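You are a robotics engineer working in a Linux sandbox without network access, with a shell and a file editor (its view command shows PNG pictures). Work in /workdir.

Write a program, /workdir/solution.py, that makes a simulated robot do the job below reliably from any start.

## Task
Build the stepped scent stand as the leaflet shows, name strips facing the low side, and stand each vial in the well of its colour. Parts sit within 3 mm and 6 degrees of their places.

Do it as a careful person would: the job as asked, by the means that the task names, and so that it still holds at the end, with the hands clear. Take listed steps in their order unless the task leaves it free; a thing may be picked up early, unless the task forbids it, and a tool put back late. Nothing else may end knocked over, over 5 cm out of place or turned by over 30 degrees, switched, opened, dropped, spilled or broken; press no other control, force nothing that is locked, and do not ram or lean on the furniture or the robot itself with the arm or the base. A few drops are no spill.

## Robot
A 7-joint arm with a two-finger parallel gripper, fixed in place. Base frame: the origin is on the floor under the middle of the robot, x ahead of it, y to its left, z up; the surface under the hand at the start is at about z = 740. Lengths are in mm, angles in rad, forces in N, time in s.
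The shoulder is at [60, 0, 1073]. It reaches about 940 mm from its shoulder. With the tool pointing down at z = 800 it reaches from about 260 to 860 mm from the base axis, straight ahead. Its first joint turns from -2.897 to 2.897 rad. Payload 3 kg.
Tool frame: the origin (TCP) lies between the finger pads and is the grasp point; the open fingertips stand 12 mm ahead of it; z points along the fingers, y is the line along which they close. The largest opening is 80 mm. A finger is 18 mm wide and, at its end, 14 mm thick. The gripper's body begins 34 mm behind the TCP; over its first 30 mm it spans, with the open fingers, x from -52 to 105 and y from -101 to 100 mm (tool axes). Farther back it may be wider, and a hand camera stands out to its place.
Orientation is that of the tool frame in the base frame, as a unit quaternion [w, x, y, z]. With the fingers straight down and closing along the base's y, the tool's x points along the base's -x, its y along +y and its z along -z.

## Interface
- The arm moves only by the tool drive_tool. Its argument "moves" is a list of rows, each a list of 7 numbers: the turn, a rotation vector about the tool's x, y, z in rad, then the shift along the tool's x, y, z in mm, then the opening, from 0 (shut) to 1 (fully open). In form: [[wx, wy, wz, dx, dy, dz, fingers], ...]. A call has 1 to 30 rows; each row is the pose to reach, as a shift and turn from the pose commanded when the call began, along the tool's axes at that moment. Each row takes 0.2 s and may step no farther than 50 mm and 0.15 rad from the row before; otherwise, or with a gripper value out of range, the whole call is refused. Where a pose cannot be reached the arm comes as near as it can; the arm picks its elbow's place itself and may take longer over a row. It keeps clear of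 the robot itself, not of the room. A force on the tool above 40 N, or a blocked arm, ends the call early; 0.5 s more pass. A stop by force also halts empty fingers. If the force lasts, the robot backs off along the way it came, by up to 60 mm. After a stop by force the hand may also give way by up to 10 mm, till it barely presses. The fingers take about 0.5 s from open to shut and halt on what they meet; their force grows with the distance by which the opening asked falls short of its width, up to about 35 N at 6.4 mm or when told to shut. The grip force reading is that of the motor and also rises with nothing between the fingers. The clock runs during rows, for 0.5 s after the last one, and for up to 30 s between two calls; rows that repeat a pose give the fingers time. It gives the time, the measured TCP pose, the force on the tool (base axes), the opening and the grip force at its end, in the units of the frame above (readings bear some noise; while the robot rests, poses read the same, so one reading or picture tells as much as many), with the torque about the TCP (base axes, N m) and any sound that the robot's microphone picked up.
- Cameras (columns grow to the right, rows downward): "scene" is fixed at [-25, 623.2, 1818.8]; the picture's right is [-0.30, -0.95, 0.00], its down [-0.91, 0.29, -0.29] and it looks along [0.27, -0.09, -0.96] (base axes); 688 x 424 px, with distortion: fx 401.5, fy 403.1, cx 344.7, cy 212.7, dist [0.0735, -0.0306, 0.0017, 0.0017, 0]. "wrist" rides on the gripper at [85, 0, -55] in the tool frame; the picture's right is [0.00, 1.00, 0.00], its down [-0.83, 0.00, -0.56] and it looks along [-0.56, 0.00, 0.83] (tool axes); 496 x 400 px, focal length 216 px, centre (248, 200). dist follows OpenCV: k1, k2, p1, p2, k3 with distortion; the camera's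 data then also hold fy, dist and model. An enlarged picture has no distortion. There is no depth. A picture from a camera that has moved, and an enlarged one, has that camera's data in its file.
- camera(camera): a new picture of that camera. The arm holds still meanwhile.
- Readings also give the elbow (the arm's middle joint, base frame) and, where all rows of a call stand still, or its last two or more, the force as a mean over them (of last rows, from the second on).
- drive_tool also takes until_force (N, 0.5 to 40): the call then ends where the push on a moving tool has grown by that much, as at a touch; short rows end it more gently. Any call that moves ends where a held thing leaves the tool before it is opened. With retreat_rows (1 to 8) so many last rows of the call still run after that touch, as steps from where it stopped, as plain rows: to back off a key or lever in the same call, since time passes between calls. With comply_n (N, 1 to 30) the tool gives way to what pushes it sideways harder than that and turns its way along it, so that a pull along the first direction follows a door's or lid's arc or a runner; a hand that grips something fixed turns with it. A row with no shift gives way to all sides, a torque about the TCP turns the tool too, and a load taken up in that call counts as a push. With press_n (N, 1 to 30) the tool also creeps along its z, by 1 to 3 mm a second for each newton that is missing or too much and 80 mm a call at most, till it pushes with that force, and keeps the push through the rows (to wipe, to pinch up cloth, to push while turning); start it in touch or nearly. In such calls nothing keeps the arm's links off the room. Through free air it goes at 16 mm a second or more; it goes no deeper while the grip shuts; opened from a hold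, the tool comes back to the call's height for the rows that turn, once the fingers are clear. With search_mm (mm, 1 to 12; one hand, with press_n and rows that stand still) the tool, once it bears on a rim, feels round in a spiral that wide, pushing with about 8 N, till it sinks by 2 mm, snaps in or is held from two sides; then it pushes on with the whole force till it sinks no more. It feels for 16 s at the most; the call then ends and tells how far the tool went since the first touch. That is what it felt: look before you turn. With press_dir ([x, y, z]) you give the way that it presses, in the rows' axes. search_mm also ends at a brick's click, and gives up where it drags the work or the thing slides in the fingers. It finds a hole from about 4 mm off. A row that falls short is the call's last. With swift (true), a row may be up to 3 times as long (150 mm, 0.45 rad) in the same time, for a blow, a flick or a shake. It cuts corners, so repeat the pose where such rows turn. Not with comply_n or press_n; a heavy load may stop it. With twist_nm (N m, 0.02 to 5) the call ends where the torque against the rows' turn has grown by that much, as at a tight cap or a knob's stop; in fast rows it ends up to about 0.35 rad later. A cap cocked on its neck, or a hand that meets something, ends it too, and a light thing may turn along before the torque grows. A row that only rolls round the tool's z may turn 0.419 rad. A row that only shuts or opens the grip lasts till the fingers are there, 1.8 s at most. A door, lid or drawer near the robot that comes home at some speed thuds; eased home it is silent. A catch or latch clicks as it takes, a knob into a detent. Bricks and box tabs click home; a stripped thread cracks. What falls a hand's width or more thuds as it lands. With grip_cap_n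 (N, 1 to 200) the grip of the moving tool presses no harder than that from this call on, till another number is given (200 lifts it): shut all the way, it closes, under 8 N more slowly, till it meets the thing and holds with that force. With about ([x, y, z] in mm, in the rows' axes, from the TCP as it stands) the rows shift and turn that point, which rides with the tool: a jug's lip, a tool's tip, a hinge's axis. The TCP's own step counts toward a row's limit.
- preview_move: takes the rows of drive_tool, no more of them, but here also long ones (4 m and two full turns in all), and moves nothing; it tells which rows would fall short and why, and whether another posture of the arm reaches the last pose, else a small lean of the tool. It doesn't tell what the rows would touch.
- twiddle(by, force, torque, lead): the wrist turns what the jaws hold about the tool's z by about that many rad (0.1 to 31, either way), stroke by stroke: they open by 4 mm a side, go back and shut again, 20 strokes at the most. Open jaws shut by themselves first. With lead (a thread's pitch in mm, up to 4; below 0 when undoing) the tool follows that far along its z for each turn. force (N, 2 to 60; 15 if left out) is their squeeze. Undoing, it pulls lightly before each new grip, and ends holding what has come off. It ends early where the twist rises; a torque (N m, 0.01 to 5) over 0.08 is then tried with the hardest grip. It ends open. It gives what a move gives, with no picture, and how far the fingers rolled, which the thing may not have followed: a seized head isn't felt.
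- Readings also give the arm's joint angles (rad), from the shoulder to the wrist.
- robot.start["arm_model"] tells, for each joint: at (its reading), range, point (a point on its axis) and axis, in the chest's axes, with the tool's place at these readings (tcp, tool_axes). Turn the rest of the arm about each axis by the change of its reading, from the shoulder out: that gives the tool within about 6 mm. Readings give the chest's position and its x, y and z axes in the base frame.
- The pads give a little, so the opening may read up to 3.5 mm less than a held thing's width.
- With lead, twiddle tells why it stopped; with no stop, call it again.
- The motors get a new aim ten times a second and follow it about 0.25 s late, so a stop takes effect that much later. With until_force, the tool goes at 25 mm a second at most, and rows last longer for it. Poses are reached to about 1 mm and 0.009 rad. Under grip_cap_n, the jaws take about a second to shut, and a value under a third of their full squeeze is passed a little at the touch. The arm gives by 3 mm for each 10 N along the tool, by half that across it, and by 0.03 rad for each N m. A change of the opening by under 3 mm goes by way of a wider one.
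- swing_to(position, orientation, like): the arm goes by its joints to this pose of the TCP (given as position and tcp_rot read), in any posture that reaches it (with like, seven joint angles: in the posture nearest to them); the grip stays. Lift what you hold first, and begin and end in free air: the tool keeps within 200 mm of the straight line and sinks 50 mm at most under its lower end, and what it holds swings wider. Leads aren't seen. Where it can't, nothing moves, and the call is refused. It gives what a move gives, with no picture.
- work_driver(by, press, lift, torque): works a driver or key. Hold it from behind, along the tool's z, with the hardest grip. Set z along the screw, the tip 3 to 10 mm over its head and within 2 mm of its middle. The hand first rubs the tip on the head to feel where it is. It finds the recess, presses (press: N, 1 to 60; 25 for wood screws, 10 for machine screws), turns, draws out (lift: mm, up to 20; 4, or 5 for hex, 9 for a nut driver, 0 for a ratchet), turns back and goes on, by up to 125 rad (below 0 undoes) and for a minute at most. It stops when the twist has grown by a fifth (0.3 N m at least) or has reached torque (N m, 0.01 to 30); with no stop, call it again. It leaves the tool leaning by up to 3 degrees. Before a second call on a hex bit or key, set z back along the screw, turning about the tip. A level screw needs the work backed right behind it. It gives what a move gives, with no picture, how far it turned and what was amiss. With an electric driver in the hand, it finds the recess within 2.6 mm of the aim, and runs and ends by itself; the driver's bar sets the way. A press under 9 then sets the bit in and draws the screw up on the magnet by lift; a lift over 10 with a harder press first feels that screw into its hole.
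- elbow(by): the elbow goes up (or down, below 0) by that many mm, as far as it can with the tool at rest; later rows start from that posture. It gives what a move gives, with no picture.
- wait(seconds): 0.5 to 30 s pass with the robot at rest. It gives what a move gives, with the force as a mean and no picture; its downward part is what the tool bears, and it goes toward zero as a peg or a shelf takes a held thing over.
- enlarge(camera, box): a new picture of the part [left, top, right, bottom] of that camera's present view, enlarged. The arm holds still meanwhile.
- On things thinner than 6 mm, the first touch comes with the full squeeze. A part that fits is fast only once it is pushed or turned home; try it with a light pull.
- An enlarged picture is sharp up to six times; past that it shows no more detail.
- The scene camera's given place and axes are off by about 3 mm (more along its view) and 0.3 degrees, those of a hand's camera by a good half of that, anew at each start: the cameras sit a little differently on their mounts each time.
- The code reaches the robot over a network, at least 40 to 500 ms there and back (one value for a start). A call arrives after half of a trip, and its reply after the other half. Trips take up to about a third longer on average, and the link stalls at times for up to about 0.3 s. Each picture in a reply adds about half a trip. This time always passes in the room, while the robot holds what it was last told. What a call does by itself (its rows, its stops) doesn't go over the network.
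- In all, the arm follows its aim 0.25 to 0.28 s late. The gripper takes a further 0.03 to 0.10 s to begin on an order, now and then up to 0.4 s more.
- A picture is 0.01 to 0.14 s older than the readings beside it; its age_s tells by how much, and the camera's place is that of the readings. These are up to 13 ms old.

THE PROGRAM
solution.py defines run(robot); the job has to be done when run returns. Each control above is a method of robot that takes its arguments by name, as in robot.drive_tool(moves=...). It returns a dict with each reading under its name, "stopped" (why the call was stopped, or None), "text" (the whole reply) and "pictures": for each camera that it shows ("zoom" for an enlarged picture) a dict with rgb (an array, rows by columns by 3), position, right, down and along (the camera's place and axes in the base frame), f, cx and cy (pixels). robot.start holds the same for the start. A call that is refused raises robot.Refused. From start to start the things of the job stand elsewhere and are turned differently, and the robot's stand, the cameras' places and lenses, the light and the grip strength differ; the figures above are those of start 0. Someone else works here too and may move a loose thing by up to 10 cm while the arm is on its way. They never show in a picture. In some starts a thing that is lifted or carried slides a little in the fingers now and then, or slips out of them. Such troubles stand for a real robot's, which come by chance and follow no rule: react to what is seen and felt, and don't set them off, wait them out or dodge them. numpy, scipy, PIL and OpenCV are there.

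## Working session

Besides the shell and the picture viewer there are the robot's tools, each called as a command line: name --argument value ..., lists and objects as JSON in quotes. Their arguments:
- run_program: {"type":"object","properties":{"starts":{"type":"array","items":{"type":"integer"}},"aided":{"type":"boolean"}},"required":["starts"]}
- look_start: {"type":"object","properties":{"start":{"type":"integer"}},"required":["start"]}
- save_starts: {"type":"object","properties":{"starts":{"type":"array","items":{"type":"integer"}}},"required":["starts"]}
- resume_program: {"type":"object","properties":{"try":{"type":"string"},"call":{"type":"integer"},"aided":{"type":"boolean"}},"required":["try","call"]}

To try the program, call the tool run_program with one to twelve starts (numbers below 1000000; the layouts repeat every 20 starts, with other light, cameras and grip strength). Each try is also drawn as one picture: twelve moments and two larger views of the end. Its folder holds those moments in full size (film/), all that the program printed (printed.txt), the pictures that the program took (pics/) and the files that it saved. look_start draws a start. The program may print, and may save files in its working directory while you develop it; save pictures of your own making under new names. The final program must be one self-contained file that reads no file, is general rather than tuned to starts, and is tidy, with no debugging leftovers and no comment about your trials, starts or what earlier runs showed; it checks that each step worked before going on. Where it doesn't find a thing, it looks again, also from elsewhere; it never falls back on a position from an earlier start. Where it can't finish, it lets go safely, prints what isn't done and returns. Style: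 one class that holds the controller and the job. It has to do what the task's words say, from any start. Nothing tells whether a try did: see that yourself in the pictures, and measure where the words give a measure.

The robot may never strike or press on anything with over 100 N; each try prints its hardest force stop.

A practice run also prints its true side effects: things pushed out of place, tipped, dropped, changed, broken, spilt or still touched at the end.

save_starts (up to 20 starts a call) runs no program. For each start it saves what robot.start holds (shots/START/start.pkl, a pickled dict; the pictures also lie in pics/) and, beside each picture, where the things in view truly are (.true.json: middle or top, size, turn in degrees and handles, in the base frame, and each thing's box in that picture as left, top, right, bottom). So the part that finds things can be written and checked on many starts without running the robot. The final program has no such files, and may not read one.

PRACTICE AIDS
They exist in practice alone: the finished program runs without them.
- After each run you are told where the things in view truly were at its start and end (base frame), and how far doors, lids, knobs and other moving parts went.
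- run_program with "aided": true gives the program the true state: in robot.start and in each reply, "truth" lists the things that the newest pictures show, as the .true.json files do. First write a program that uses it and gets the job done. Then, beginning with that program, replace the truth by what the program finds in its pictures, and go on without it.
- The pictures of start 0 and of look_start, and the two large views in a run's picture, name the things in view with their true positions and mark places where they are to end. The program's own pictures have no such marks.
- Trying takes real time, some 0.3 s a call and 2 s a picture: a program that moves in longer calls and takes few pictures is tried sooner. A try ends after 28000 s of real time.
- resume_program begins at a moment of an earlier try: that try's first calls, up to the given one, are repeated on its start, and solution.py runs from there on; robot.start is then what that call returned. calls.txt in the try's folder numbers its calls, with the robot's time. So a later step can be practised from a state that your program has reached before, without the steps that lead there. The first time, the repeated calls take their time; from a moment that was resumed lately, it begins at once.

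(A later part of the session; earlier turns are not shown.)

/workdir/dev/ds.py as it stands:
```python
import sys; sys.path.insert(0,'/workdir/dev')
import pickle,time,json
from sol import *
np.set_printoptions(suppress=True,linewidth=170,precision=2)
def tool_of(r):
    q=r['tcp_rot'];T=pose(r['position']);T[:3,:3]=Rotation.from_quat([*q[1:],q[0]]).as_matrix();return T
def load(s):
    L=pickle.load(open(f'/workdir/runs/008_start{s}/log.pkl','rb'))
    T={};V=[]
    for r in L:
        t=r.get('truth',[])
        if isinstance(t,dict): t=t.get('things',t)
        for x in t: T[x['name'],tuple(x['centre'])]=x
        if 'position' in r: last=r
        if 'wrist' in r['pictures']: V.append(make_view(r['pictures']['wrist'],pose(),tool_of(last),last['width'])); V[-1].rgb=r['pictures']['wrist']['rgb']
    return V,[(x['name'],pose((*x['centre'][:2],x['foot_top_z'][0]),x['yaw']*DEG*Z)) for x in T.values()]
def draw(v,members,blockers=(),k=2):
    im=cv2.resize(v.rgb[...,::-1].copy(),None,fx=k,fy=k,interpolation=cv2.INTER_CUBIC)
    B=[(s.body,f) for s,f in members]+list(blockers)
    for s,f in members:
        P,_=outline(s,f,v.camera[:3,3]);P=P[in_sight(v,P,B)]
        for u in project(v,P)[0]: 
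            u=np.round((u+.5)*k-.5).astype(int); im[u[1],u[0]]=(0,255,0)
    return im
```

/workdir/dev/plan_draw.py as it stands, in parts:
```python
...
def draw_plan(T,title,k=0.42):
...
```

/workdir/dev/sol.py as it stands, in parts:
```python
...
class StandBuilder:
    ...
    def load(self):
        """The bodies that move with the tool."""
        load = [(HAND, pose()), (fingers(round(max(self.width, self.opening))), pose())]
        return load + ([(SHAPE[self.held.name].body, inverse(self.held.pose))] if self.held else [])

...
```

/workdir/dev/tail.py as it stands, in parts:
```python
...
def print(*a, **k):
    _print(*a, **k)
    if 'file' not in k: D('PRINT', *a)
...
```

```bash
cd /workdir && head -c 29000 src/f_job.py
```

```text
# ---------------------------------------------------------------- the job

TABLE = 740.0
TRIES = 10  # moves and setbacks allowed for each part
ROUGH, CLOSE = (6, 6, 0, 0, 0, 0.02), (2, 2, 0, 0, 0, 0.01)  # expected errors of a pose
LOOSE = (2, 2, 2, 0.02, 0.02, 0.02)
FIRM, SLID = (0.7, 0.15, 0.7, 0.003, 0.01, 0.003), (4, 0.3, 4, 0.005, 0.1, 0.005)  # in the tool's axes


class StandBuilder:
    """The controller and the job. A step that goes wrong raises RuntimeError and is tried anew."""

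    def __init__(self, robot):
        self.robot = robot
        start = robot.start
        self.shoulder = start["chest position"] + np.dot(start["arm_model"]["point"][1],
                                                         start["chest axes"])
        self.read(start)
        self.aim, self.opening = self.tool, FULL_OPENING
        self.mount, self.floor = pose(), TABLE
        self.places, self.lost, self.done = {}, set(KIT), set()
        self.seats = seating(CHEEKS, (-SLOT_X, SLOT_X))
        self.held = self.table = None

    # ------------------------------------------------------------ moving

    def read(self, reply):
        turn = Rotation.from_quat(np.roll(reply["tcp_rot"], -1)).as_rotvec()
        self.tool, self.width = pose(reply["position"], turn), reply["width"]
        self.joints = reply["joint angles"]

    def drive(self, aims, **options):
        """Drives through the poses and tells whether something stopped the arm.

        Rows count from the pose last commanded. The aim stands for that pose, drawn toward
        the measured one, so that each call steers out a part of the last one's error.
        """
        for first in range(0, len(aims), 22):
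            batch = aims[first:first + 22]
            rows = [[*turn_of(step), *step[:3, 3], self.opening / FULL_OPENING]
                    for step in inverse(self.aim) @ batch]
            reply = self.robot.drive_tool(moves=np.array(rows).tolist(), **options)
            self.read(reply)
            lag = inverse(batch[-1]) @ self.tool
            astray = reply["stopped"] or norm(lag[:3, 3]) > 12 or norm(turn_of(lag)) > 0.04
            self.aim = self.tool if astray else batch[-1] @ pose(0.6 * lag[:3, 3], 0.4 * turn_of(lag))
            if self.held and self.width < self.held.width - 5:
                name, self.held = self.held.name, None
                self.places[name] = self.tool
                self.lost.add(name)
                raise RuntimeError(f"the {name} slipped out")
            if astray:
                return True
        return False

    def follow(self, path, stride=35.0):
        aims = paced([self.aim, *path], stride, 0.125)
        if self.drive(aims + aims[-1:]):
            raise RuntimeError("the arm did not get through")

    def settle(self, target, tolerance):
        """Comes down to a pose in short steps, steering out what the joints' friction leaves."""
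        if self.aim[2, 3] > target[2, 3] + 8:
            self.follow([raised(target, 5)], 15)
        for height in (2.5, 0, 0, 0, 0, 0):
            if self.drive([raised(target, height)]):
                raise RuntimeError("the arm did not get through")
            slant = norm(turn_of(inverse(target) @ self.tool))
            if height == 0 and max(norm((self.tool - target)[:2, 3]), 70 * slant) < tolerance:
                break

    def lower(self, height, stride, **touch):
        """Goes straight down to a height of the TCP, or till it touches."""
        self.drive(paced([self.aim, raised(self.aim, height - self.tool[2, 3])], stride, 0.1), **touch)

    def feel_in(self, height):
        """Lowers the held part into its seat, giving way sideways; tells whether it got down."""
        self.lower(height - 5, 2, until_force=8, comply_n=1.5)
        press = {"press_n": 8, "press_dir": (-self.aim[2, :3]).tolist()}
        if self.tool[2, 3] > height + 2.5:
            self.drive([self.aim] * 8, comply_n=1.5, **press)
        if height + 5 < self.tool[2, 3] < height + 18:
            self.drive([self.aim] * 3, search_mm=3.5, **press)
            self.drive([self.aim] * 5, comply_n=1.5, **press)
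        return self.tool[2, 3] < height + 2.5

    def right_elbow(self):
        """Brings the elbow back on top where it has drifted aside."""
        for _ in range(3):
            if abs(self.joints[2]) > 0.4:
                self.read(self.robot.elbow(by=100))
                self.aim = self.tool
        if abs(self.joints[2]) > 1:
            self.rise(self.floor + CEILING - self.aim[2, 3])
            like = np.multiply(self.joints, (0, 0, 0, 1, 0, 1, 1))
            like[0] = to_polar(self.shoulder, self.tool)[0]
            quaternion = np.roll(Rotation.from_rotvec(turn_of(self.tool)).as_quat(), 1)
            self.read(self.robot.swing_to(position=self.tool[:3, 3].tolist(),
                                          orientation=quaternion.tolist(), like=like.tolist()))
            self.aim = self.tool

    def set_fingers(self, opening):
        if opening != self.opening:
            self.opening = opening
            self.drive([self.aim] * 2)

    def room(self, without=(), places=None):
        return Record(shoulder=self.shoulder, floor=self.floor, obstacles=[
            (SHAPE[name].body, place) for name, place in (places or self.places).items()
            if name not in without and name not in self.lost])

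    def load(self):
        """The bodies that move with the tool."""
        load = [(HAND, pose()), (fingers(round(max(self.width, self.opening))), pose())]
        return load + ([(SHAPE[self.held.name].body, inverse(self.held.pose))] if self.held else [])

    def rise(self, least=0.0):
        """Goes straight up into free air, slowly at first."""
        top = free_above(self.room(), self.load(), raised(self.aim, max(least, 0)))
        height = top[2, 3] - self.aim[2, 3]
        if height > 1:
            first = raised(self.aim, min(20, height))
            if self.drive(paced([self.aim, first], 4, 0.1) + paced([first, top], 20, 0.1)):
                raise RuntimeError("the hand caught on something")

    def travel(self, target, opening):
        """Goes to the lowest free pose straight above a target."""
        self.rise()
        self.right_elbow()
        self.opening = 0 if self.held else opening
        room, load = self.room(), self.load()
        path = route(room, load, free_above(room, load, self.aim), free_above(room, load, target))
        if path is None:
            raise RuntimeError("there is no free way")
        self.follow(path)

    # ------------------------------------------------------------ looking

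    def picture(self):
        """A view from the hand camera; it also shows how the held part sits in the fingers."""
        picture = self.robot.camera(camera="wrist")["pictures"]["wrist"]
        view = make_view(picture, self.mount, self.tool, self.width)
        if self.held:
            shape, back = SHAPE[self.held.name], inverse(self.tool)
            in_hand = Record(**{**vars(view), "camera": back @ view.camera})
            blockers = [(solid, back @ place) for solid, place in self.room().obstacles]
            firm, slid = (fit([(shape, inverse(self.held.pose))], [in_hand], blockers, -np.inf, spread, 3)
                          for spread in (FIRM, SLID))
            found = slid if slid.score > firm.score + 0.04 else firm
            if found.amount > 45 and found.score > 0.35:
                self.held.pose = self.held.pose @ inverse(found.motion)
            blot_out(view, apply(self.tool @ inverse(self.held.pose), shape.body.points))
        return view

    def views_from(self, spots):
        """Views from spots given as bearing, distance and height over the table."""
        views = []
        for bearing, distance, height in spots:
            polar = bearing, max(distance, 350), self.floor + height, 0, 0, 0
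            self.travel(from_polar(self.shoulder, polar, 30), FULL_OPENING)
            views.append(self.picture())
        return views

    def examine(self, name, guess, views, spread):
        """Fits a thing to the views: its pose, how well its edges agree, and its colours."""
        shape, blockers = SHAPE[name], self.room([name]).obstacles
        found = fit([(shape, guess)], views, blockers, self.floor, spread)
        found.pose = found.motion @ guess
        found.colours = colours_at(apply(found.pose, shape.skin), views,
                                   blockers + [(shape.body, found.pose)])
        return found

    def riders(self, name):
        """The parts that a thing carries."""
        if name == "rack":
            return [cheek for cheek in CHEEKS if cheek in self.places
                    and norm((self.places[cheek] - self.places[name])[:3, 3]) < RACK_X + 5]
        parts = [part for part in self.done if self.seats[part][0] == name]
        return parts + [rider for part in parts for rider in self.riders(part)]

    def note(self, name, place):
        """Notes where a thing is; what it carries has gone along."""
        for rider in self.riders(name) if name in self.places else []:
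            self.places[rider] = place @ inverse(self.places[name]) @ self.places[rider]
        self.places[name] = place
        self.lost.discard(name)

    def look(self):
        """Brings the things near the hand up to date."""
        view, gone = self.picture(), []
        for name in KIT:
            if name in self.lost or name not in self.places:
                continue
            if norm((self.places[name] - self.tool)[:2, 3]) < 230:
                found = self.examine(name, self.places[name], [view], CLOSE)
                capped = SHAPE[name] is VIAL and len(found.colours) > 7
                if capped and paint_share(found.colours, PAINT[name]) < 0.15:
                    gone.append(name)
                elif found.amount < 35 or SHAPE[name] is VIAL and name in self.done:
                    continue
                elif found.score > 0.35:
                    self.note(name, found.pose)
                else:
                    gone.append(name)
        self.lost.update(gone)
        if gone:
            raise RuntimeError("not seen where it was: " + ", ".join(gone))

    def search(self, views, low, high):
        """Looks for the lost things between two corners on the table."""
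        charts = {cell: make_chart(views, low, high, cell) for cell in (2.0, 3.0)}
        for shape in (BASE, RACK, SHELF, CHEEK, VIAL, LEAFLET):
            names = [name for name in KIT if name in self.lost and SHAPE[name] is shape]
            if not names:
                continue
            guesses = [self.places[name] for name in names if name in self.places]
            if shape is CHEEK and "rack" not in self.lost:
                guesses += [self.places["rack"] @ pose((x, 0, RACK_FLOOR), yaw * Z)
                            for x in (-RACK_X, RACK_X) for yaw in (0, np.pi)]
            elif shape is LEAFLET:
                guesses += [guess for guess in sweep(charts[3.0], shape, pose(), self.floor, 20)
                            if guess[:3, 1] @ (guess[:3, 3] - self.shoulder) > 0]
            else:
                guesses += sweep(charts[2.0], shape, pose(), self.floor, 2 * len(names) + 9)
            finds = [self.examine(names[0], guess, views, ROUGH) for guess in guesses]
            finds = [found for found in finds if found.score > 0.4 and found.amount > 40
                     and max(paint_share(found.colours, PAINT[name]) for name in names) > 0.3]
            taken, kept = self.room().obstacles, []
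            for found in sorted(finds, key=lambda found: -found.score * found.amount ** 0.2):
                if clearance(shape.body, raised(found.pose, 11 * (shape is VIAL)), taken, -np.inf, 0) > -3.5:
                    taken.append((shape.body, found.pose))
                    kept.append(found)
            merit = np.array([[found.score * paint_share(found.colours, PAINT[name])
                               for found in kept] for name in names])
            for i, k in zip(*linear_sum_assignment(merit, maximize=True)):
                if merit[i, k] > 0.12:
                    self.note(names[i], self.right_way_round(names[i], kept[k].pose, views))

    def right_way_round(self, name, place, views):
        """Settles the half turn that a board's outline leaves open."""
        def agreement(place):
            if name in ROWS:
                return sum(paint_share(colours_at(apply(place, circle(15.8, 16, x)), views, []), paint)
                           for x, paint in zip(WELLS, ROWS[name]))
            return place[:3, 0] @ self.places.get(name, place)[:3, 0] if name in ("base", "rack") else 0
        return max(place, place @ pose(turn=np.pi * Z), key=agreement)

    def survey(self, offset):
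        """Views of all the table round the place that the scene camera looks at."""
        scene = self.robot.start["pictures"]["scene"]
        eye, along = np.array(scene["position"]), np.array(scene["along"])
        x, y, _ = eye + along * (self.floor - eye[2]) / along[2] - self.shoulder
        middle = np.arctan2(y, x)
        way = (50 * DEG + offset) * (1 if to_polar(self.shoulder, self.tool)[0] < middle else -1)
        views = self.views_from([(middle + a, 400, 290) for a in np.linspace(-way, way, 5)]
                                + [(middle - a, 640, 310) for a in np.linspace(-way, way, 6)])
        return views

    def find_kit(self):
        """Finds all the kit, the table's height and the error of the hand camera's mount."""
        views = []
        self.rise(self.floor + 290 - self.aim[2, 3])
        for offset in (0, 25 * DEG):
            views += self.survey(offset)
            eyes = np.array([view.camera[:2, 3] for view in views])
            for _ in range(2):
                self.search(views, eyes.min(0) - 200, eyes.max(0) + 450)
                self.calibrate(views)
                self.calibrate(views)
            if not self.lost:
                break
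        for name in self.places:
            self.places[name] = self.examine(name, self.places[name], views, CLOSE).pose
        things = self.room().obstacles
        feet = np.vstack([apply(place, solid.points)[:, :2] for solid, place in things])
        self.table = Record(views=views, things=things, rim=ConvexHull(feet).equations)

    def calibrate(self, views):
        names = [name for name in self.places if SHAPE[name] is not CHEEK
                 and name not in ("rack", "leaflet")]
        self.mount, rise, motions = calibrate([(SHAPE[name], self.places[name]) for name in names],
                                              views, self.room(names).obstacles, self.floor, self.mount)
        self.floor += rise
        motions = dict(zip(names, motions))
        for name, place in self.places.items():
            self.places[name] = motions.get(name, pose(rise * Z)) @ place
        for view in views:
            view.camera = view.given @ self.mount

    def find_lost(self):
        """Looks for lost things round where they were, then all over the table."""
        self.rise(self.floor + 200 - self.aim[2, 3])
        views = []
        for name in KIT:
            if name in self.lost:
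                spot = self.places[name][:2, 3]
                x, y = spot - self.shoulder[:2]
                bearing, distance = np.arctan2(y, x), np.hypot(x, y)
                views += self.views_from([(bearing + side / distance, distance + out, 230)
                                          for side, out in ((-90, 0), (0, -70), (90, 0))])
                self.search(views, spot - 260, spot + 260)
        if self.lost:
            views += self.survey(0)
            eyes = np.array([view.camera[:2, 3] for view in views])
            self.search(views, eyes.min(0) - 200, eyes.max(0) + 450)
        self.done = {name for name in self.done if self.is_seated(name)}

    def goal(self, name, places=None):
        carrier, seat = self.seats[name]
        return (places or self.places)[carrier] @ seat

    def is_seated(self, name):
        miss = inverse(self.goal(name)) @ self.places[name]
        angle = np.arccos(min(miss[2, 2], 1)) if SHAPE[name] is VIAL else norm(turn_of(miss))
        return name not in self.lost and norm(miss[:3, 3]) < 4 and angle < 6 * DEG

    # ------------------------------------------------------------ planning

    def cost_in_turn(self, name, place, enough=EASY, cleared=False):
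        """What it will cost to seat a part from a place (None: its seat) when its turn comes.

        cleared leaves out the vials that are still loose then.
        """
        order, places = list(self.seats), dict(self.places)
        for earlier in order[:order.index(name)]:
            if earlier not in self.done:
                places[earlier] = self.goal(earlier, places)
        loose = [later for later in order[order.index(name):] if cleared and SHAPE[later] is VIAL]
        goal = self.goal(name, places)
        move = choose_grasp(self.room([name, *loose], places), SHAPE[name],
                            goal if place is None else place, goal, enough)
        return move.cost if move else np.inf

    def choose_seating(self):
        """Picks the stand's low side and the cheeks' order so that the hand has most room."""
        def trouble(name):
            cost = self.cost_in_turn(name, self.places[name], 1)
            return cost if cost < EASY else min(
                cost, self.cost_in_turn(name, self.places[name], 1, cleared=True) + EASY,
                self.cost_in_turn(name, None) + 2 * AWKWARD, 20 * AWKWARD)

        def total(base, seats, count=None):
            self.places["base"], self.seats = base, seats
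            return sum(map(trouble, list(seats)[:count]))

        orders = [seating(CHEEKS[::i], (-k * SLOT_X, k * SLOT_X)) for i in (1, -1) for k in (1, -1)]
        options = [(base, min(orders, key=lambda seats: total(base, seats, len(CHEEKS))))
                   for base in (self.places["base"], self.places["base"] @ pose(turn=np.pi * Z))]
        self.places["base"], self.seats = min(options, key=lambda option: total(*option))

    def free_spots(self, name, near, keep_clear=()):
        """Poses for a part on bare table within easy reach, the near and roomy ones first."""
        solid, spots = SHAPE[name].body, []
        obstacles = self.room([name]).obstacles + list(keep_clear)
        if name in CHEEKS:
            slots = [self.places[board] @ pose((side * x, 0, floor), yaw * Z)
                     for board, x, floor in (("base", SLOT_X, SLOT_FLOOR), ("rack", RACK_X, RACK_FLOOR))
                     for yaw in (0, np.pi) for side in (-1, 1)]
            yield from (slot for slot in slots if all(
                norm((slot - place)[:3, 3]) > 10 for _, place in obstacles + [(solid, near)]))
            return
        for distance in range(400, 741, 20):
            for bearing in np.arange(-np.pi, np.pi, 20 / distance):
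                spot = pose((*self.shoulder[:2], self.floor), bearing * Z) @ pose(distance * X)
                if max(self.table.rim @ (*spot[:2, 3], 1)) > -20:
                    continue
                for yaw in (0, 90 * DEG) if name in ROWS else [0]:
                    turned = spot @ pose(turn=yaw * Z)
                    space = clearance(solid, turned, obstacles, -np.inf, 70)
                    if space > 20:
                        spots.append((norm((spot - near)[:2, 3]) - 4 * space, turned))
        for _, spot in sorted(spots, key=lambda entry: entry[0]):
            under = apply(spot, solid.points * (1, 1, 0))
            colours = colours_at(under, self.table.views, self.table.things)
            if len(colours) == 0 or paint_share(colours, "table") > 0.9:
                yield spot

    def plan(self, name, goal, fixed=()):
        """The first move toward getting a part to a goal: it may be to clear a vial away."""
        shape, start = SHAPE[name], self.places[name]
        loose = [other for other in self.places if SHAPE[other] is VIAL
                 and other not in (name, *fixed, *self.done, *self.lost)]
        move = choose_grasp(self.room([name]), shape, start, goal)
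        if not move or move.cost > EASY:
            cleared = self.room([name, *loose])
            better = (choose_grasp(cleared, shape, start, goal)
                      or shape is SHELF and choose_drag(cleared, start, goal))
            if better and (not move or better.cost + EASY < move.cost):
                swept = [(shape.body, better.goal)] + [
                    (solid, end.tool) for end in (better.take, better.put)
                    for solid in (HAND, fingers(end.opening))]
                space = {vial: clearance(VIAL.body, self.places[vial], swept, -np.inf, 9) for vial in loose}
                if min(space.values(), default=9) < 8:
                    return self.plan_aside(min(space, key=space.get), swept, (name, *fixed)) or (
                        move and Record(name=name, **vars(move)))
                move = better
        return move and Record(name=name, **vars(move))

    def plan_aside(self, name, keep_clear=(), fixed=()):
        """The first move toward getting a part to a spot from where it is easy to seat."""
        for spot in islice(self.free_spots(name, self.places[name], keep_clear), 0, 60, 1 if name in CHEEKS else 4):
            if self.cost_in_turn(name, spot) < self.cost_in_turn(name, None) + EASY:
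                move = self.plan(name, spot, fixed)
                if move:
                    return move
        return None

    def next_move(self, name):
        """The next move for the part in turn; a later part that it would shut in goes first."""
        for later in self.seats:
            if later != name and later not in self.done | self.lost and later not in CHEEKS:
                cost = self.cost_in_turn(later, self.places[later], AWKWARD, cleared=True)
                move = cost > AWKWARD and self.plan_aside(later)
                if move and move.name == later and not move.drags and move.cost < cost - EASY:
                    return move
        return self.plan(name, self.goal(name)) or self.plan_aside(name)

    # ------------------------------------------------------------ handling

    def reach_for(self, move):
        """Brings the open fingers to a part, looking on the way."""
        name, take = move.name, move.take
        self.travel(take.tool, take.opening)
        for height in (32, 24, 0):
            self.look()
            take = stance(self.room([name]), SHAPE[name], self.places[name], [take.twin],
                          move.grasp, [take.opening - move.grasp.width])
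            if not take or norm((take.tool - move.take.tool)[:3, 3]) > 6:
                raise RuntimeError(f"the grasp no longer suits the {name}")
            if height:
                self.settle(raised(take.tool, height), 1)
            if height == 24:
                self.lower(take.tool[2, 3], 3, until_force=5)
        if norm((self.tool - take.tool)[:3, 3]) > 4:
            raise RuntimeError(f"the fingers did not get to the {name}")

    def take(self, move):
        """Grips the part that the fingers are round and lifts it."""
        name, grasp = move.name, move.grasp
        self.set_fingers(0)
        if abs(self.width + 1 - grasp.width) > 3.5:
            self.set_fingers(move.take.opening)
            self.lost.add(name)
            raise RuntimeError(f"the fingers missed the {name}")
        offset = inverse(self.places.pop(name) @ move.take.twin @ grasp.pose) @ self.tool
        self.held = Record(name=name, width=grasp.width,
                           pose=grasp.pose @ pose(offset[:3, 3] * (1, 0, 1), turn_of(offset) * Y))
        self.rise(20)

    def drag(self, move):
        """Draws a shelf along the table with the fingertips behind it."""
        self.lost.add(move.name)
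        self.places[move.name] = move.goal
        way = (move.put.tool - move.take.tool)[:3, 3]
        self.follow([pose(way) @ self.aim, pose(way - 5 * unit(way)) @ self.aim], 6)

    def put(self, goal):
        """Sets the held part down and lets go; goal gives its pose as last seen."""
        name, shape = self.held.name, SHAPE[self.held.name]

        def aim(twins):
            put = stance(self.room(), shape, goal(), twins, self.held, LEAVING_PLAYS)
            if not put:
                raise RuntimeError(f"the hand has no room to set the {name} down")
            return put
        put = aim(shape.twins)
        self.travel(put.tool, 0)
        self.look()
        self.follow([raised(aim([put.twin]).tool, 26)], 15)
        self.look()
        put = aim([put.twin])
        self.settle(raised(put.tool, 19 if shape is SHELF else 14.5), 0.6)
        if not self.feel_in(put.tool[2, 3]):
            raise RuntimeError(f"the {name} does not go in")
        self.places[name] = goal()
        self.held = None
        self.set_fingers(put.opening)
        self.rise(20)

    # ------------------------------------------------------------ the job

    def step(self, name):
        """Makes one move toward seating a part."""
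        if self.lost:
            self.find_lost()
        if self.held:
            held = self.held
            spots = chain([self.goal(name)] * (held.name == name), self.free_spots(held.name, self.tool))
            spot = next((spot for spot in islice(spots, 200) if stance(
                self.room(), SHAPE[held.name], spot, SHAPE[held.name].twins, held, LEAVING_PLAYS)), None)
            if spot is None:
                raise RuntimeError(f"there is no room to set the {held.name} down")
        else:
            move = name not in self.lost and self.next_move(name)
            if not move:
                raise RuntimeError(f"the {name} cannot be got at")
            self.reach_for(move)
            if move.drags:
                return self.drag(move)
            self.take(move)
            spot = move.goal
        if self.held.name == name and norm((spot - self.goal(name))[:3, 3]) < 10:
            self.put(lambda: self.goal(name))
            found = self.examine(name, self.places[name], [self.picture()], LOOSE)
            self.places[name] = found.pose
            self.done.add(name)
            if found.amount > 20 and (found.score < 0.35 or not self.is_seated(name)):
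                self.lost.add(name)
                raise RuntimeError(f"the {name} does not seem to sit right")
        else:
            self.put(lambda: spot)
            self.look()

    def build(self):
        self.find_kit()
        self.choose_seating()
        tries = dict.fromkeys(self.seats, TRIES)
        while True:
            name = next((name for name in self.seats if name not in self.done), None)
            if name is None or not tries[name]:
                break
            tries[name] -= 1
            try:
                self.step(name)
            except RuntimeError as setback:
                print(f"At the {name}: {setback}.")


def run(robot):
    StandBuilder(robot).build()
```

```bash
cd /workdir; cat dev/build.py dev/tail.py dev/t8.py dev/puts.sh dev/ed.py dev/rv.py
```

```text
import glob,sys
s=''.join(open(f).read() for f in sorted(glob.glob('/workdir/src/*.py')))
open('/workdir/dev/sol.py','w').write(s)
if len(sys.argv)>1:
    if sys.argv[1]!='final':
        for f in sys.argv[1:]: s+='\n\n'+open(f).read()
    open('/workdir/solution.py','w').write(s)
import pickle as _pk, time as _tm, traceback as _tb, sys as _sys
np.set_printoptions(suppress=True, linewidth=200, precision=1)
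_LOG = []; _F = open('dbg.txt', 'w'); _N = [0]
def D(*a): print(_N[0], *a, file=_F, flush=True)
class _Proxy:
    def __init__(s, r): s._r = r; s.start = r.start; s.Refused = r.Refused; _LOG.append(('start', {}, dict(r.start)))
    def __getattr__(s, k):
        def f(**kw):
            _N[0] += 1
            r = getattr(s._r, k)(**kw); _LOG.append((k, kw, r))
            if 'position' in r:
                D('   .', k[:5], len(kw.get('moves', ())), {a: b for a, b in kw.items() if a != 'moves'} or '', r['position'], 'F', r['wrist_force'], 'w', r['width'], 'q', np.round(r['joint angles'], 2).tolist(), 't', r['time'], r['stopped'] or '', r.get('sound', '') or '')
            return r
        return f
def _d(m, c=None):
    c = np.zeros(3) if c is None else c
    return '%s %s' % (np.round(apply(m, c) - c, 1), np.round(turn_of(m) / DEG, 1))
_fit = fit
def fit(members, views, blockers, floor, spread, rounds=2):
    r = _fit(members, views, blockers, floor, spread, rounds)
    f = _sys._getframe(1)
    if f.f_code.co_name not in ('calibrate', 'examine'): D('  fit', f.f_code.co_name, '%.2f %d' % (r.score, r.amount), _d(r.motion, members[0][1][:3, 3]))
    return r
_STATES = []
class _B(StandBuilder):
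    def examine(s, name, guess, views, *a):
        r = super().examine(name, guess, views, *a)
        if r.amount > 10: D('  ex', _sys._getframe(1).f_code.co_name, name, r.pose[:3, 3], '%.2f %d' % (r.score, r.amount), 'paint %.2f/%d' % (paint_share(r.colours, PAINT[name]), len(r.colours)), _d(r.motion, guess[:3, 3]))
        return r
    def picture(s):
        v = super().picture()
        _STATES.append((_N[0], dict(s.places), s.held and (s.held.name, s.held.pose), s.mount, s.tool, s.width, s.floor, set(s.lost), set(s.done)))
        return v
    def reach_for(s, plan):
        D('TAKE', plan.name, 'DRAG' * plan.drags, 'cost %.1f' % plan.cost, plan.grasp.pose[:3, 3], 'tilt %.0f %.0f' % (tilt_of(plan.take.tool) / DEG, tilt_of(plan.put.tool) / DEG), 'open', plan.take.opening)
        return super().reach_for(plan)
    def put(s, *a):
        D('PUT', s.held.name, a[0]()[:3, 3]); return super().put(*a)
    def settle(s, t, *a):
        n = _N[0]; super().settle(t, *a); D('  settled', _N[0] - n, _d(s.tool @ inverse(t), t[:3, 3]))
    def lower(s, h, *a, **k):
        t = s.tool; r = super().lower(h, *a, **k); D('  lowered', r, 'over %.1f' % (s.tool[2, 3] - h), _d(s.tool @ inverse(t), t[:3, 3])); return r
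    def find_kit(s, *a):
        super().find_kit(*a); D('SURVEY', 'lost', s.lost, 'mount', _d(s.mount), 'floor %.2f' % s.floor)
_print = print
def print(*a, **k):
    _print(*a, **k)
    if 'file' not in k: D('PRINT', *a)
def run(robot):
    t = _tm.time()
    try: _B(_Proxy(robot)).build()
    except Exception: print(_tb.format_exc()[-700:])
    D('END real %.0f cpu %.0f' % (_tm.time() - t, _tm.process_time()))
    _pk.dump((_LOG, _STATES), open('log.pkl', 'wb'))
# offline dry run of the planner
from plan_draw import *
import sol,os
L=pickle.load(open('dev/layouts.pkl','rb'))
def maker(s):
    B=StandBuilder(Record(start=pickle.load(open(f'shots/{s%20}/start.pkl','rb'))));ch=list(CHEEKS)
    for n,f in L[s%20]:
        n={'slotted base':'base','cheek rack':'rack'}.get(n,n.replace(' scent',''))
        if 'leaflet' in n:n='leaflet'
        if n=='stepped cheek':n=ch.pop()
        if n in KIT:B.places[n]=f
    B.lost=set()
    feet=np.vstack([apply(p,b.points)[:,:2] for b,p in B.room().obstacles])
    B.table=Record(views=[],things=[],rim=ConvexHull(feet).equations)
    return B
sol.colours_at=lambda *a:np.zeros((0,3))
def dry(B):
    o=[]
    for name in B.seats:
        for k in range(6):
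            if name in B.done:break
            m=B.next_move(name)
            if not m:o.append(name[:3]+':XXXX');B.places[name]=B.goal(name);B.done.add(name);break
            B.opening=B.width=m.take.opening;rm=B.room();ld=B.load()
            r1=route(rm,ld,free_above(rm,ld,B.aim),free_above(rm,ld,m.take.tool))
            B.held=Record(name=m.name,pose=m.grasp.pose);rm=B.room([m.name]);ld=B.load();B.held=None
            r2=route(rm,ld,free_above(rm,ld,m.take.tool),free_above(rm,ld,m.put.tool));B.aim=m.put.tool
            w=''
            for r in (r1,r2):
                if r is None:w+='NOROUTE';continue
                A=[posture(B.shoulder,t) for t in r]
                if min(a.spare for a in A)<5 or min(a.bend for a in A)<.12 or max(a.twist for a in A)>2:w+='(!sp%.0f b%.2f t%.1f)'%(min(a.spare for a in A),min(a.bend for a in A),max(a.twist for a in A))
            B.places[m.name]=m.goal
            seated=m.name==name and B.is_seated(name)
            if seated:B.done.add(name)
            if not seated or m.cost>7 or w:o.append('%s%s:%.0f/%d%s'%('' if seated else 'DRAG-' if m.drags else 'PARK-',m.name[:3],m.cost,round(tilt_of(m.take.tool)/DEG),w))
        else:o.append('LOOP')
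    return o
if __name__=='__main__':
  for s in map(int,sys.argv[1:]):
    t0=time.time();B=maker(s);B.choose_seating();t1=time.time()
    print(s,' '.join(dry(B)),'%.0f+%.0fs'%(t1-t0,time.time()-t1),flush=True)
#!/bin/bash
# compact log of placements
awk '/TAKE/{p=0;print} /PUT/{p=1} p&&/settled/{s=$0} p&&/fit pic/{f=$4" "$5} p&&/lowered/{print "   ",s,"|",$3,$4,$5,$6,$7,$8,$9,$10,"| fit",f}' $1/dbg.txt | sed 's/  */ /g;s/\[ /[/g;s/settled//;s/True//'
import glob
def rep(key,*pairs):
    f=glob.glob(f'/workdir/src/{key}_*.py')[0] if len(key)==1 else key
    s=open(f).read()
    for a,b in zip(pairs[::2],pairs[1::2]):
        assert s.count(a)==1,(s.count(a),a)
        s=s.replace(a,b)
    open(f,'w').write(s)
def cut(key,a,b,new):
    f=glob.glob(f'/workdir/src/{key}_*.py')[0] if len(key)==1 else key
    s=open(f).read();assert s.count(a)==1,(s.count(a),a);i=s.index(a);j=s.index(b,i+1) if b else len(s)
    open(f,'w').write(s[:i]+new+s[j:])
# overlay of the believed state on logged pictures: rv.py run out zoom n1 n2 ...
from ds import *
def run_log(d):
    LOG,ST=pickle.load(open(d+'/log.pkl','rb'))
    return LOG,{s[0]:Record(n=s[0],places=s[1],held=s[2],mount=s[3],tool=s[4],width=s[5],floor=s[6],lost=s[7],done=s[8]) for s in ST}
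def view_at(LOG,S):
    p=LOG[S.n][2]['pictures'];p=p.get('wrist') or p['zoom'];v=make_view(p,S.mount,S.tool,S.width);v.rgb=p['rgb'];return v
def overlay(LOG,ST,n,k=2):
    n=max(m for m in ST if m<=n);S=ST[n];v=view_at(LOG,S)
    nx=[m for m in ST if m>n];P=ST[min(nx)].places if nx else S.places
    M=[(SHAPE[a],f) for a,f in S.places.items() if a not in S.lost]
    if S.held:M.append((SHAPE[S.held[0]],S.tool@inverse(S.held[1])))
    im=draw(v,M,k=k);cv2.putText(im,str(n),(5,25),0,.8,(255,255,255),2);return im
if __name__=='__main__':
    LOG,ST=run_log(sys.argv[1]);k=int(sys.argv[2]);I=[overlay(LOG,ST,int(n),k) for n in sys.argv[3:]]
    c=2 if k>1 else 3
    while len(I)%c and len(I)>c:I.append(I[0]*0)
    cv2.imwrite('/workdir/view/a.png',np.vstack([np.hstack(I[i:i+c]) for i in range(0,len(I),c)]))
```

```bash
cd /workdir && cat dev/plan_draw.py dev/t10.py; ls view shots shots/3 shots/3/pics
```

```text
from ds import *
SH={'slotted':BASE,'rack':RACK,'shelf':SHELF,'vial':VIAL,'leaflet':LEAFLET,'stepped':CHEEK}
def shape(n):
    for k in SH:
        if k in n: return SH[k]
COL=dict(black=(0,0,0),red=(0,0,255),brown=(40,70,120),blue=(255,0,0),purple=(200,0,140),pink=(200,150,255),green=(0,160,0),orange=(0,140,255),yellow=(0,220,230))
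def draw_plan(T,title,k=0.42):
    im=np.full((int(1150*k),int(1150*k),3),255,np.uint8)
    px=lambda P:np.round(np.c_[(1000-P[:,1]),(1050-P[:,0])]*k).astype(np.int32)
    for r in (300,500,700,800,900): cv2.circle(im,tuple(map(int,px(np.array([[60,0]]))[0])),int(r*k),(220,220,220))
    for n,f in T:
        s=shape(n);c=(150,150,150)
        for kk in COL:
            if kk in n:c=COL[kk]
        if 'base note' in n:c=COL['brown']
        if 'heart' in n:c=COL['pink']
        if 'top note' in n:c=COL['yellow']
        if s is None: cv2.circle(im,tuple(map(int,px(f[None,:3,3])[0])),6,(0,0,0));continue
        h=cv2.convexHull(px(apply(f,s.body.points)))
        if s in (VIAL,SHELF) if False else (s is VIAL or s is SHELF): cv2.fillConvexPoly(im,h,c)
        else: cv2.polylines(im,[h],True,(60,60,60))
        if s is SHELF or s is LEAFLET or s is CHEEK: cv2.polylines(im,[px(apply(f,[[0,0,0],[0,-50,0]]))],False,(0,0,0))
    cv2.putText(im,title,(5,20),0,.7,(0,0,0))
    return im
if __name__=='__main__':
    L=pickle.load(open('dev/layouts.pkl','rb'))
    I=[draw_plan(L[s],str(s),.33) for s in range(20)]
    cv2.imwrite('view/plans.png',np.vstack([np.hstack(I[i:i+5]) for i in range(0,20,5)]))
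    for s in range(20): print(s,len(L[s]),[n for n,f in L[s] if shape(n) is None])
from ds import *
LOG,ST=pickle.load(open(sys.argv[1]+'/log.pkl','rb'))
aim=tool_of(LOG[0][2]);q0=None
for i,(k,kw,r) in enumerate(LOG):
    if k=='drive_tool':
        m=kw['moves'][-1];prev=aim;aim=aim@pose(m[3:6],m[:3]);t=tool_of(r)
        if r['stopped']:aim=t
        q=np.array(r['joint angles'])
        if any(a<=i<=b for a,b in eval(sys.argv[2])): print(i,len(kw['moves']),'cmd',(aim-prev)[:3,3].round(1),'got',(t-t0)[:3,3].round(1),'err',(t-aim)[:3,3].round(1),(turn_of(t@inverse(aim))*1000).round(),'dq',((q-q0)*1000).round().astype(int),r['time'])
        q0=q;t0=t
shots:
0
1
10
11
12
13
14
15
16
17
18
19
2
20
21
22
23
24
25
26
27
28
29
3
30
31
32
33
34
35
36
37
38
39
4
5
6
7
8
9

shots/3:
pics
start.pkl

shots/3/pics:
000_scene.json
000_scene.png
000_scene.true.json
000_wrist.json
000_wrist.png
000_wrist.true.json

view:
a.png
b.png
plans.png
sv0.png
sv12.png
sv18.png
sv6.png
```

```bash
cd /workdir && export OMP_NUM_THREADS=1 && python3 dev/build.py && cat > dev/pd2.py <<'E'
from plan_draw import *
L=pickle.load(open('dev/layouts.pkl','rb'))
I=[draw_plan(L[int(s)],s,.55) for s in sys.argv[1:]]
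cv2.imwrite('view/a.png',np.hstack(I))
E
python3 dev/pd2.py 3 12 17
```

```text
(no output)
```

View /workdir/view/a.png

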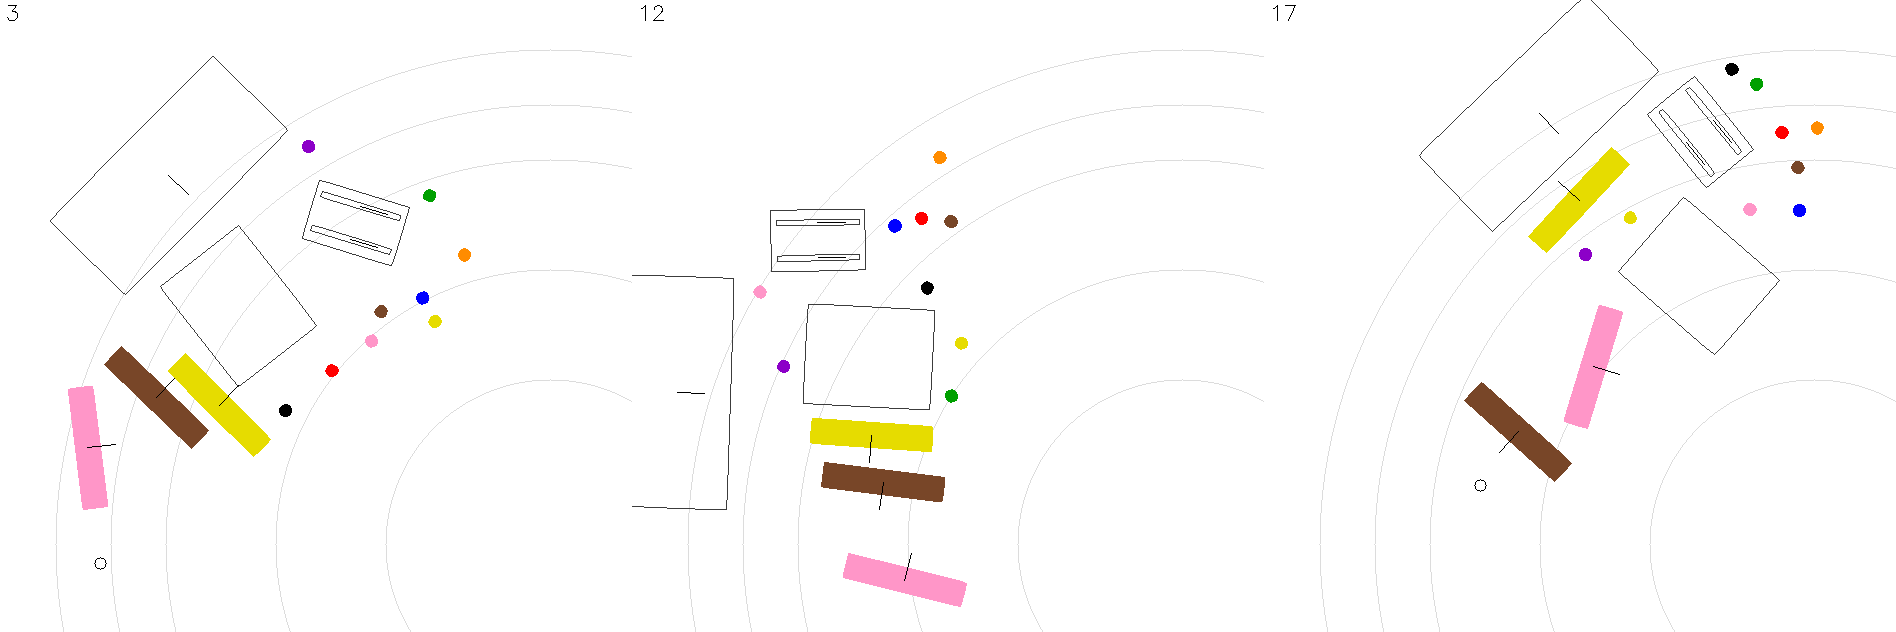

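```bash
cd /workdir && export OMP_NUM_THREADS=1 && python3 dev/build.py dev/tail.py && cat dev/ds.py | head -50; cat dev/x2.py | head -60; python3 - <<'E'
import pickle
for s in range(20):
    d=pickle.load(open(f'shots/{s}/start.pkl','rb'));print(s,d['chest position'],d['arm_model']['point'][1],end=' | ')
E
```

```text
import sys; sys.path.insert(0,'/workdir/dev')
import pickle,time,json
from sol import *
np.set_printoptions(suppress=True,linewidth=170,precision=2)
def tool_of(r):
    q=r['tcp_rot'];T=pose(r['position']);T[:3,:3]=Rotation.from_quat([*q[1:],q[0]]).as_matrix();return T
def load(s):
    L=pickle.load(open(f'/workdir/runs/008_start{s}/log.pkl','rb'))
    T={};V=[]
    for r in L:
        t=r.get('truth',[])
        if isinstance(t,dict): t=t.get('things',t)
        for x in t: T[x['name'],tuple(x['centre'])]=x
        if 'position' in r: last=r
        if 'wrist' in r['pictures']: V.append(make_view(r['pictures']['wrist'],pose(),tool_of(last),last['width'])); V[-1].rgb=r['pictures']['wrist']['rgb']
    return V,[(x['name'],pose((*x['centre'][:2],x['foot_top_z'][0]),x['yaw']*DEG*Z)) for x in T.values()]
def draw(v,members,blockers=(),k=2):
    im=cv2.resize(v.rgb[...,::-1].copy(),None,fx=k,fy=k,interpolation=cv2.INTER_CUBIC)
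    B=[(s.body,f) for s,f in members]+list(blockers)
    for s,f in members:
        P,_=outline(s,f,v.camera[:3,3]);P=P[in_sight(v,P,B)]
        for u in project(v,P)[0]: 
            u=np.round((u+.5)*k-.5).astype(int); im[u[1],u[0]]=(0,255,0)
    return im
def run(robot):
    def show(t,r): print(t,r['position'],r['tcp_rot'],r['joint angles'],r['elbow'],r['time'],r['stopped']);return r
    r=show('start',robot.start)
    for k in range(2):
        try:r=show('elbow',robot.elbow(by=100))
        except robot.Refused as e: print('refused',e)
    q=r['joint angles'];b=float(np.arctan2(r['position'][1],r['position'][0]-60))
    try:r=show('swing',robot.swing_to(position=r['position'],orientation=r['tcp_rot'],like=[b,0.3,0,q[3],0,q[5],q[6]]))
    except robot.Refused as e: print('refused',e)
    print(r['text'][-300:])
    r=show('hold',robot.drive_tool(moves=[[0,0,0,0,0,0,1]]))
0 [-0.1, -0.0, 1073.0] [60.0, 0.0, 0.0] | 1 [-0.2, 0.1, 1072.8] [60.0, 0.0, 0.0] | 2 [-0.1, 0.1, 1073.0] [60.0, 0.0, 0.0] | 3 [-0.0, -0.1, 1073.0] [60.0, 0.0, 0.0] | 4 [0.2, 0.1, 1073.1] [60.0, 0.0, 0.0] | 5 [-0.0, 0.1, 1072.9] [60.0, 0.0, 0.0] | 6 [0.0, 0.1, 1073.0] [60.0, 0.0, 0.0] | 7 [0.2, -0.0, 1073.0] [60.0, 0.0, 0.0] | 8 [-0.1, 0.1, 1073.3] [60.0, 0.0, 0.0] | 9 [-0.1, 0.1, 1072.8] [60.0, 0.0, 0.0] | 10 [-0.0, -0.0, 1073.0] [60.0, 0.0, 0.0] | 11 [-0.1, 0.0, 1072.9] [60.0, 0.0, 0.0] | 12 [-0.2, 0.1, 1073.0] [60.0, 0.0, 0.0] | 13 [-0.0, 0.1, 1072.9] [60.0, 0.0, 0.0] | 14 [-0.0, 0.0, 1072.9] [60.0, 0.0, 0.0] | 15 [-0.1, 0.0, 1073.0] [60.0, 0.0, 0.0] | 16 [0.1, -0.2, 1073.0] [60.0, 0.0, 0.0] | 17 [0.1, 0.0, 1073.1] [60.0, 0.0, 0.0] | 18 [0.0, -0.1, 1072.8] [60.0, 0.0, 0.0] | 19 [0.0, -0.1, 1073.1] [60.0, 0.0, 0.0] | 
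```

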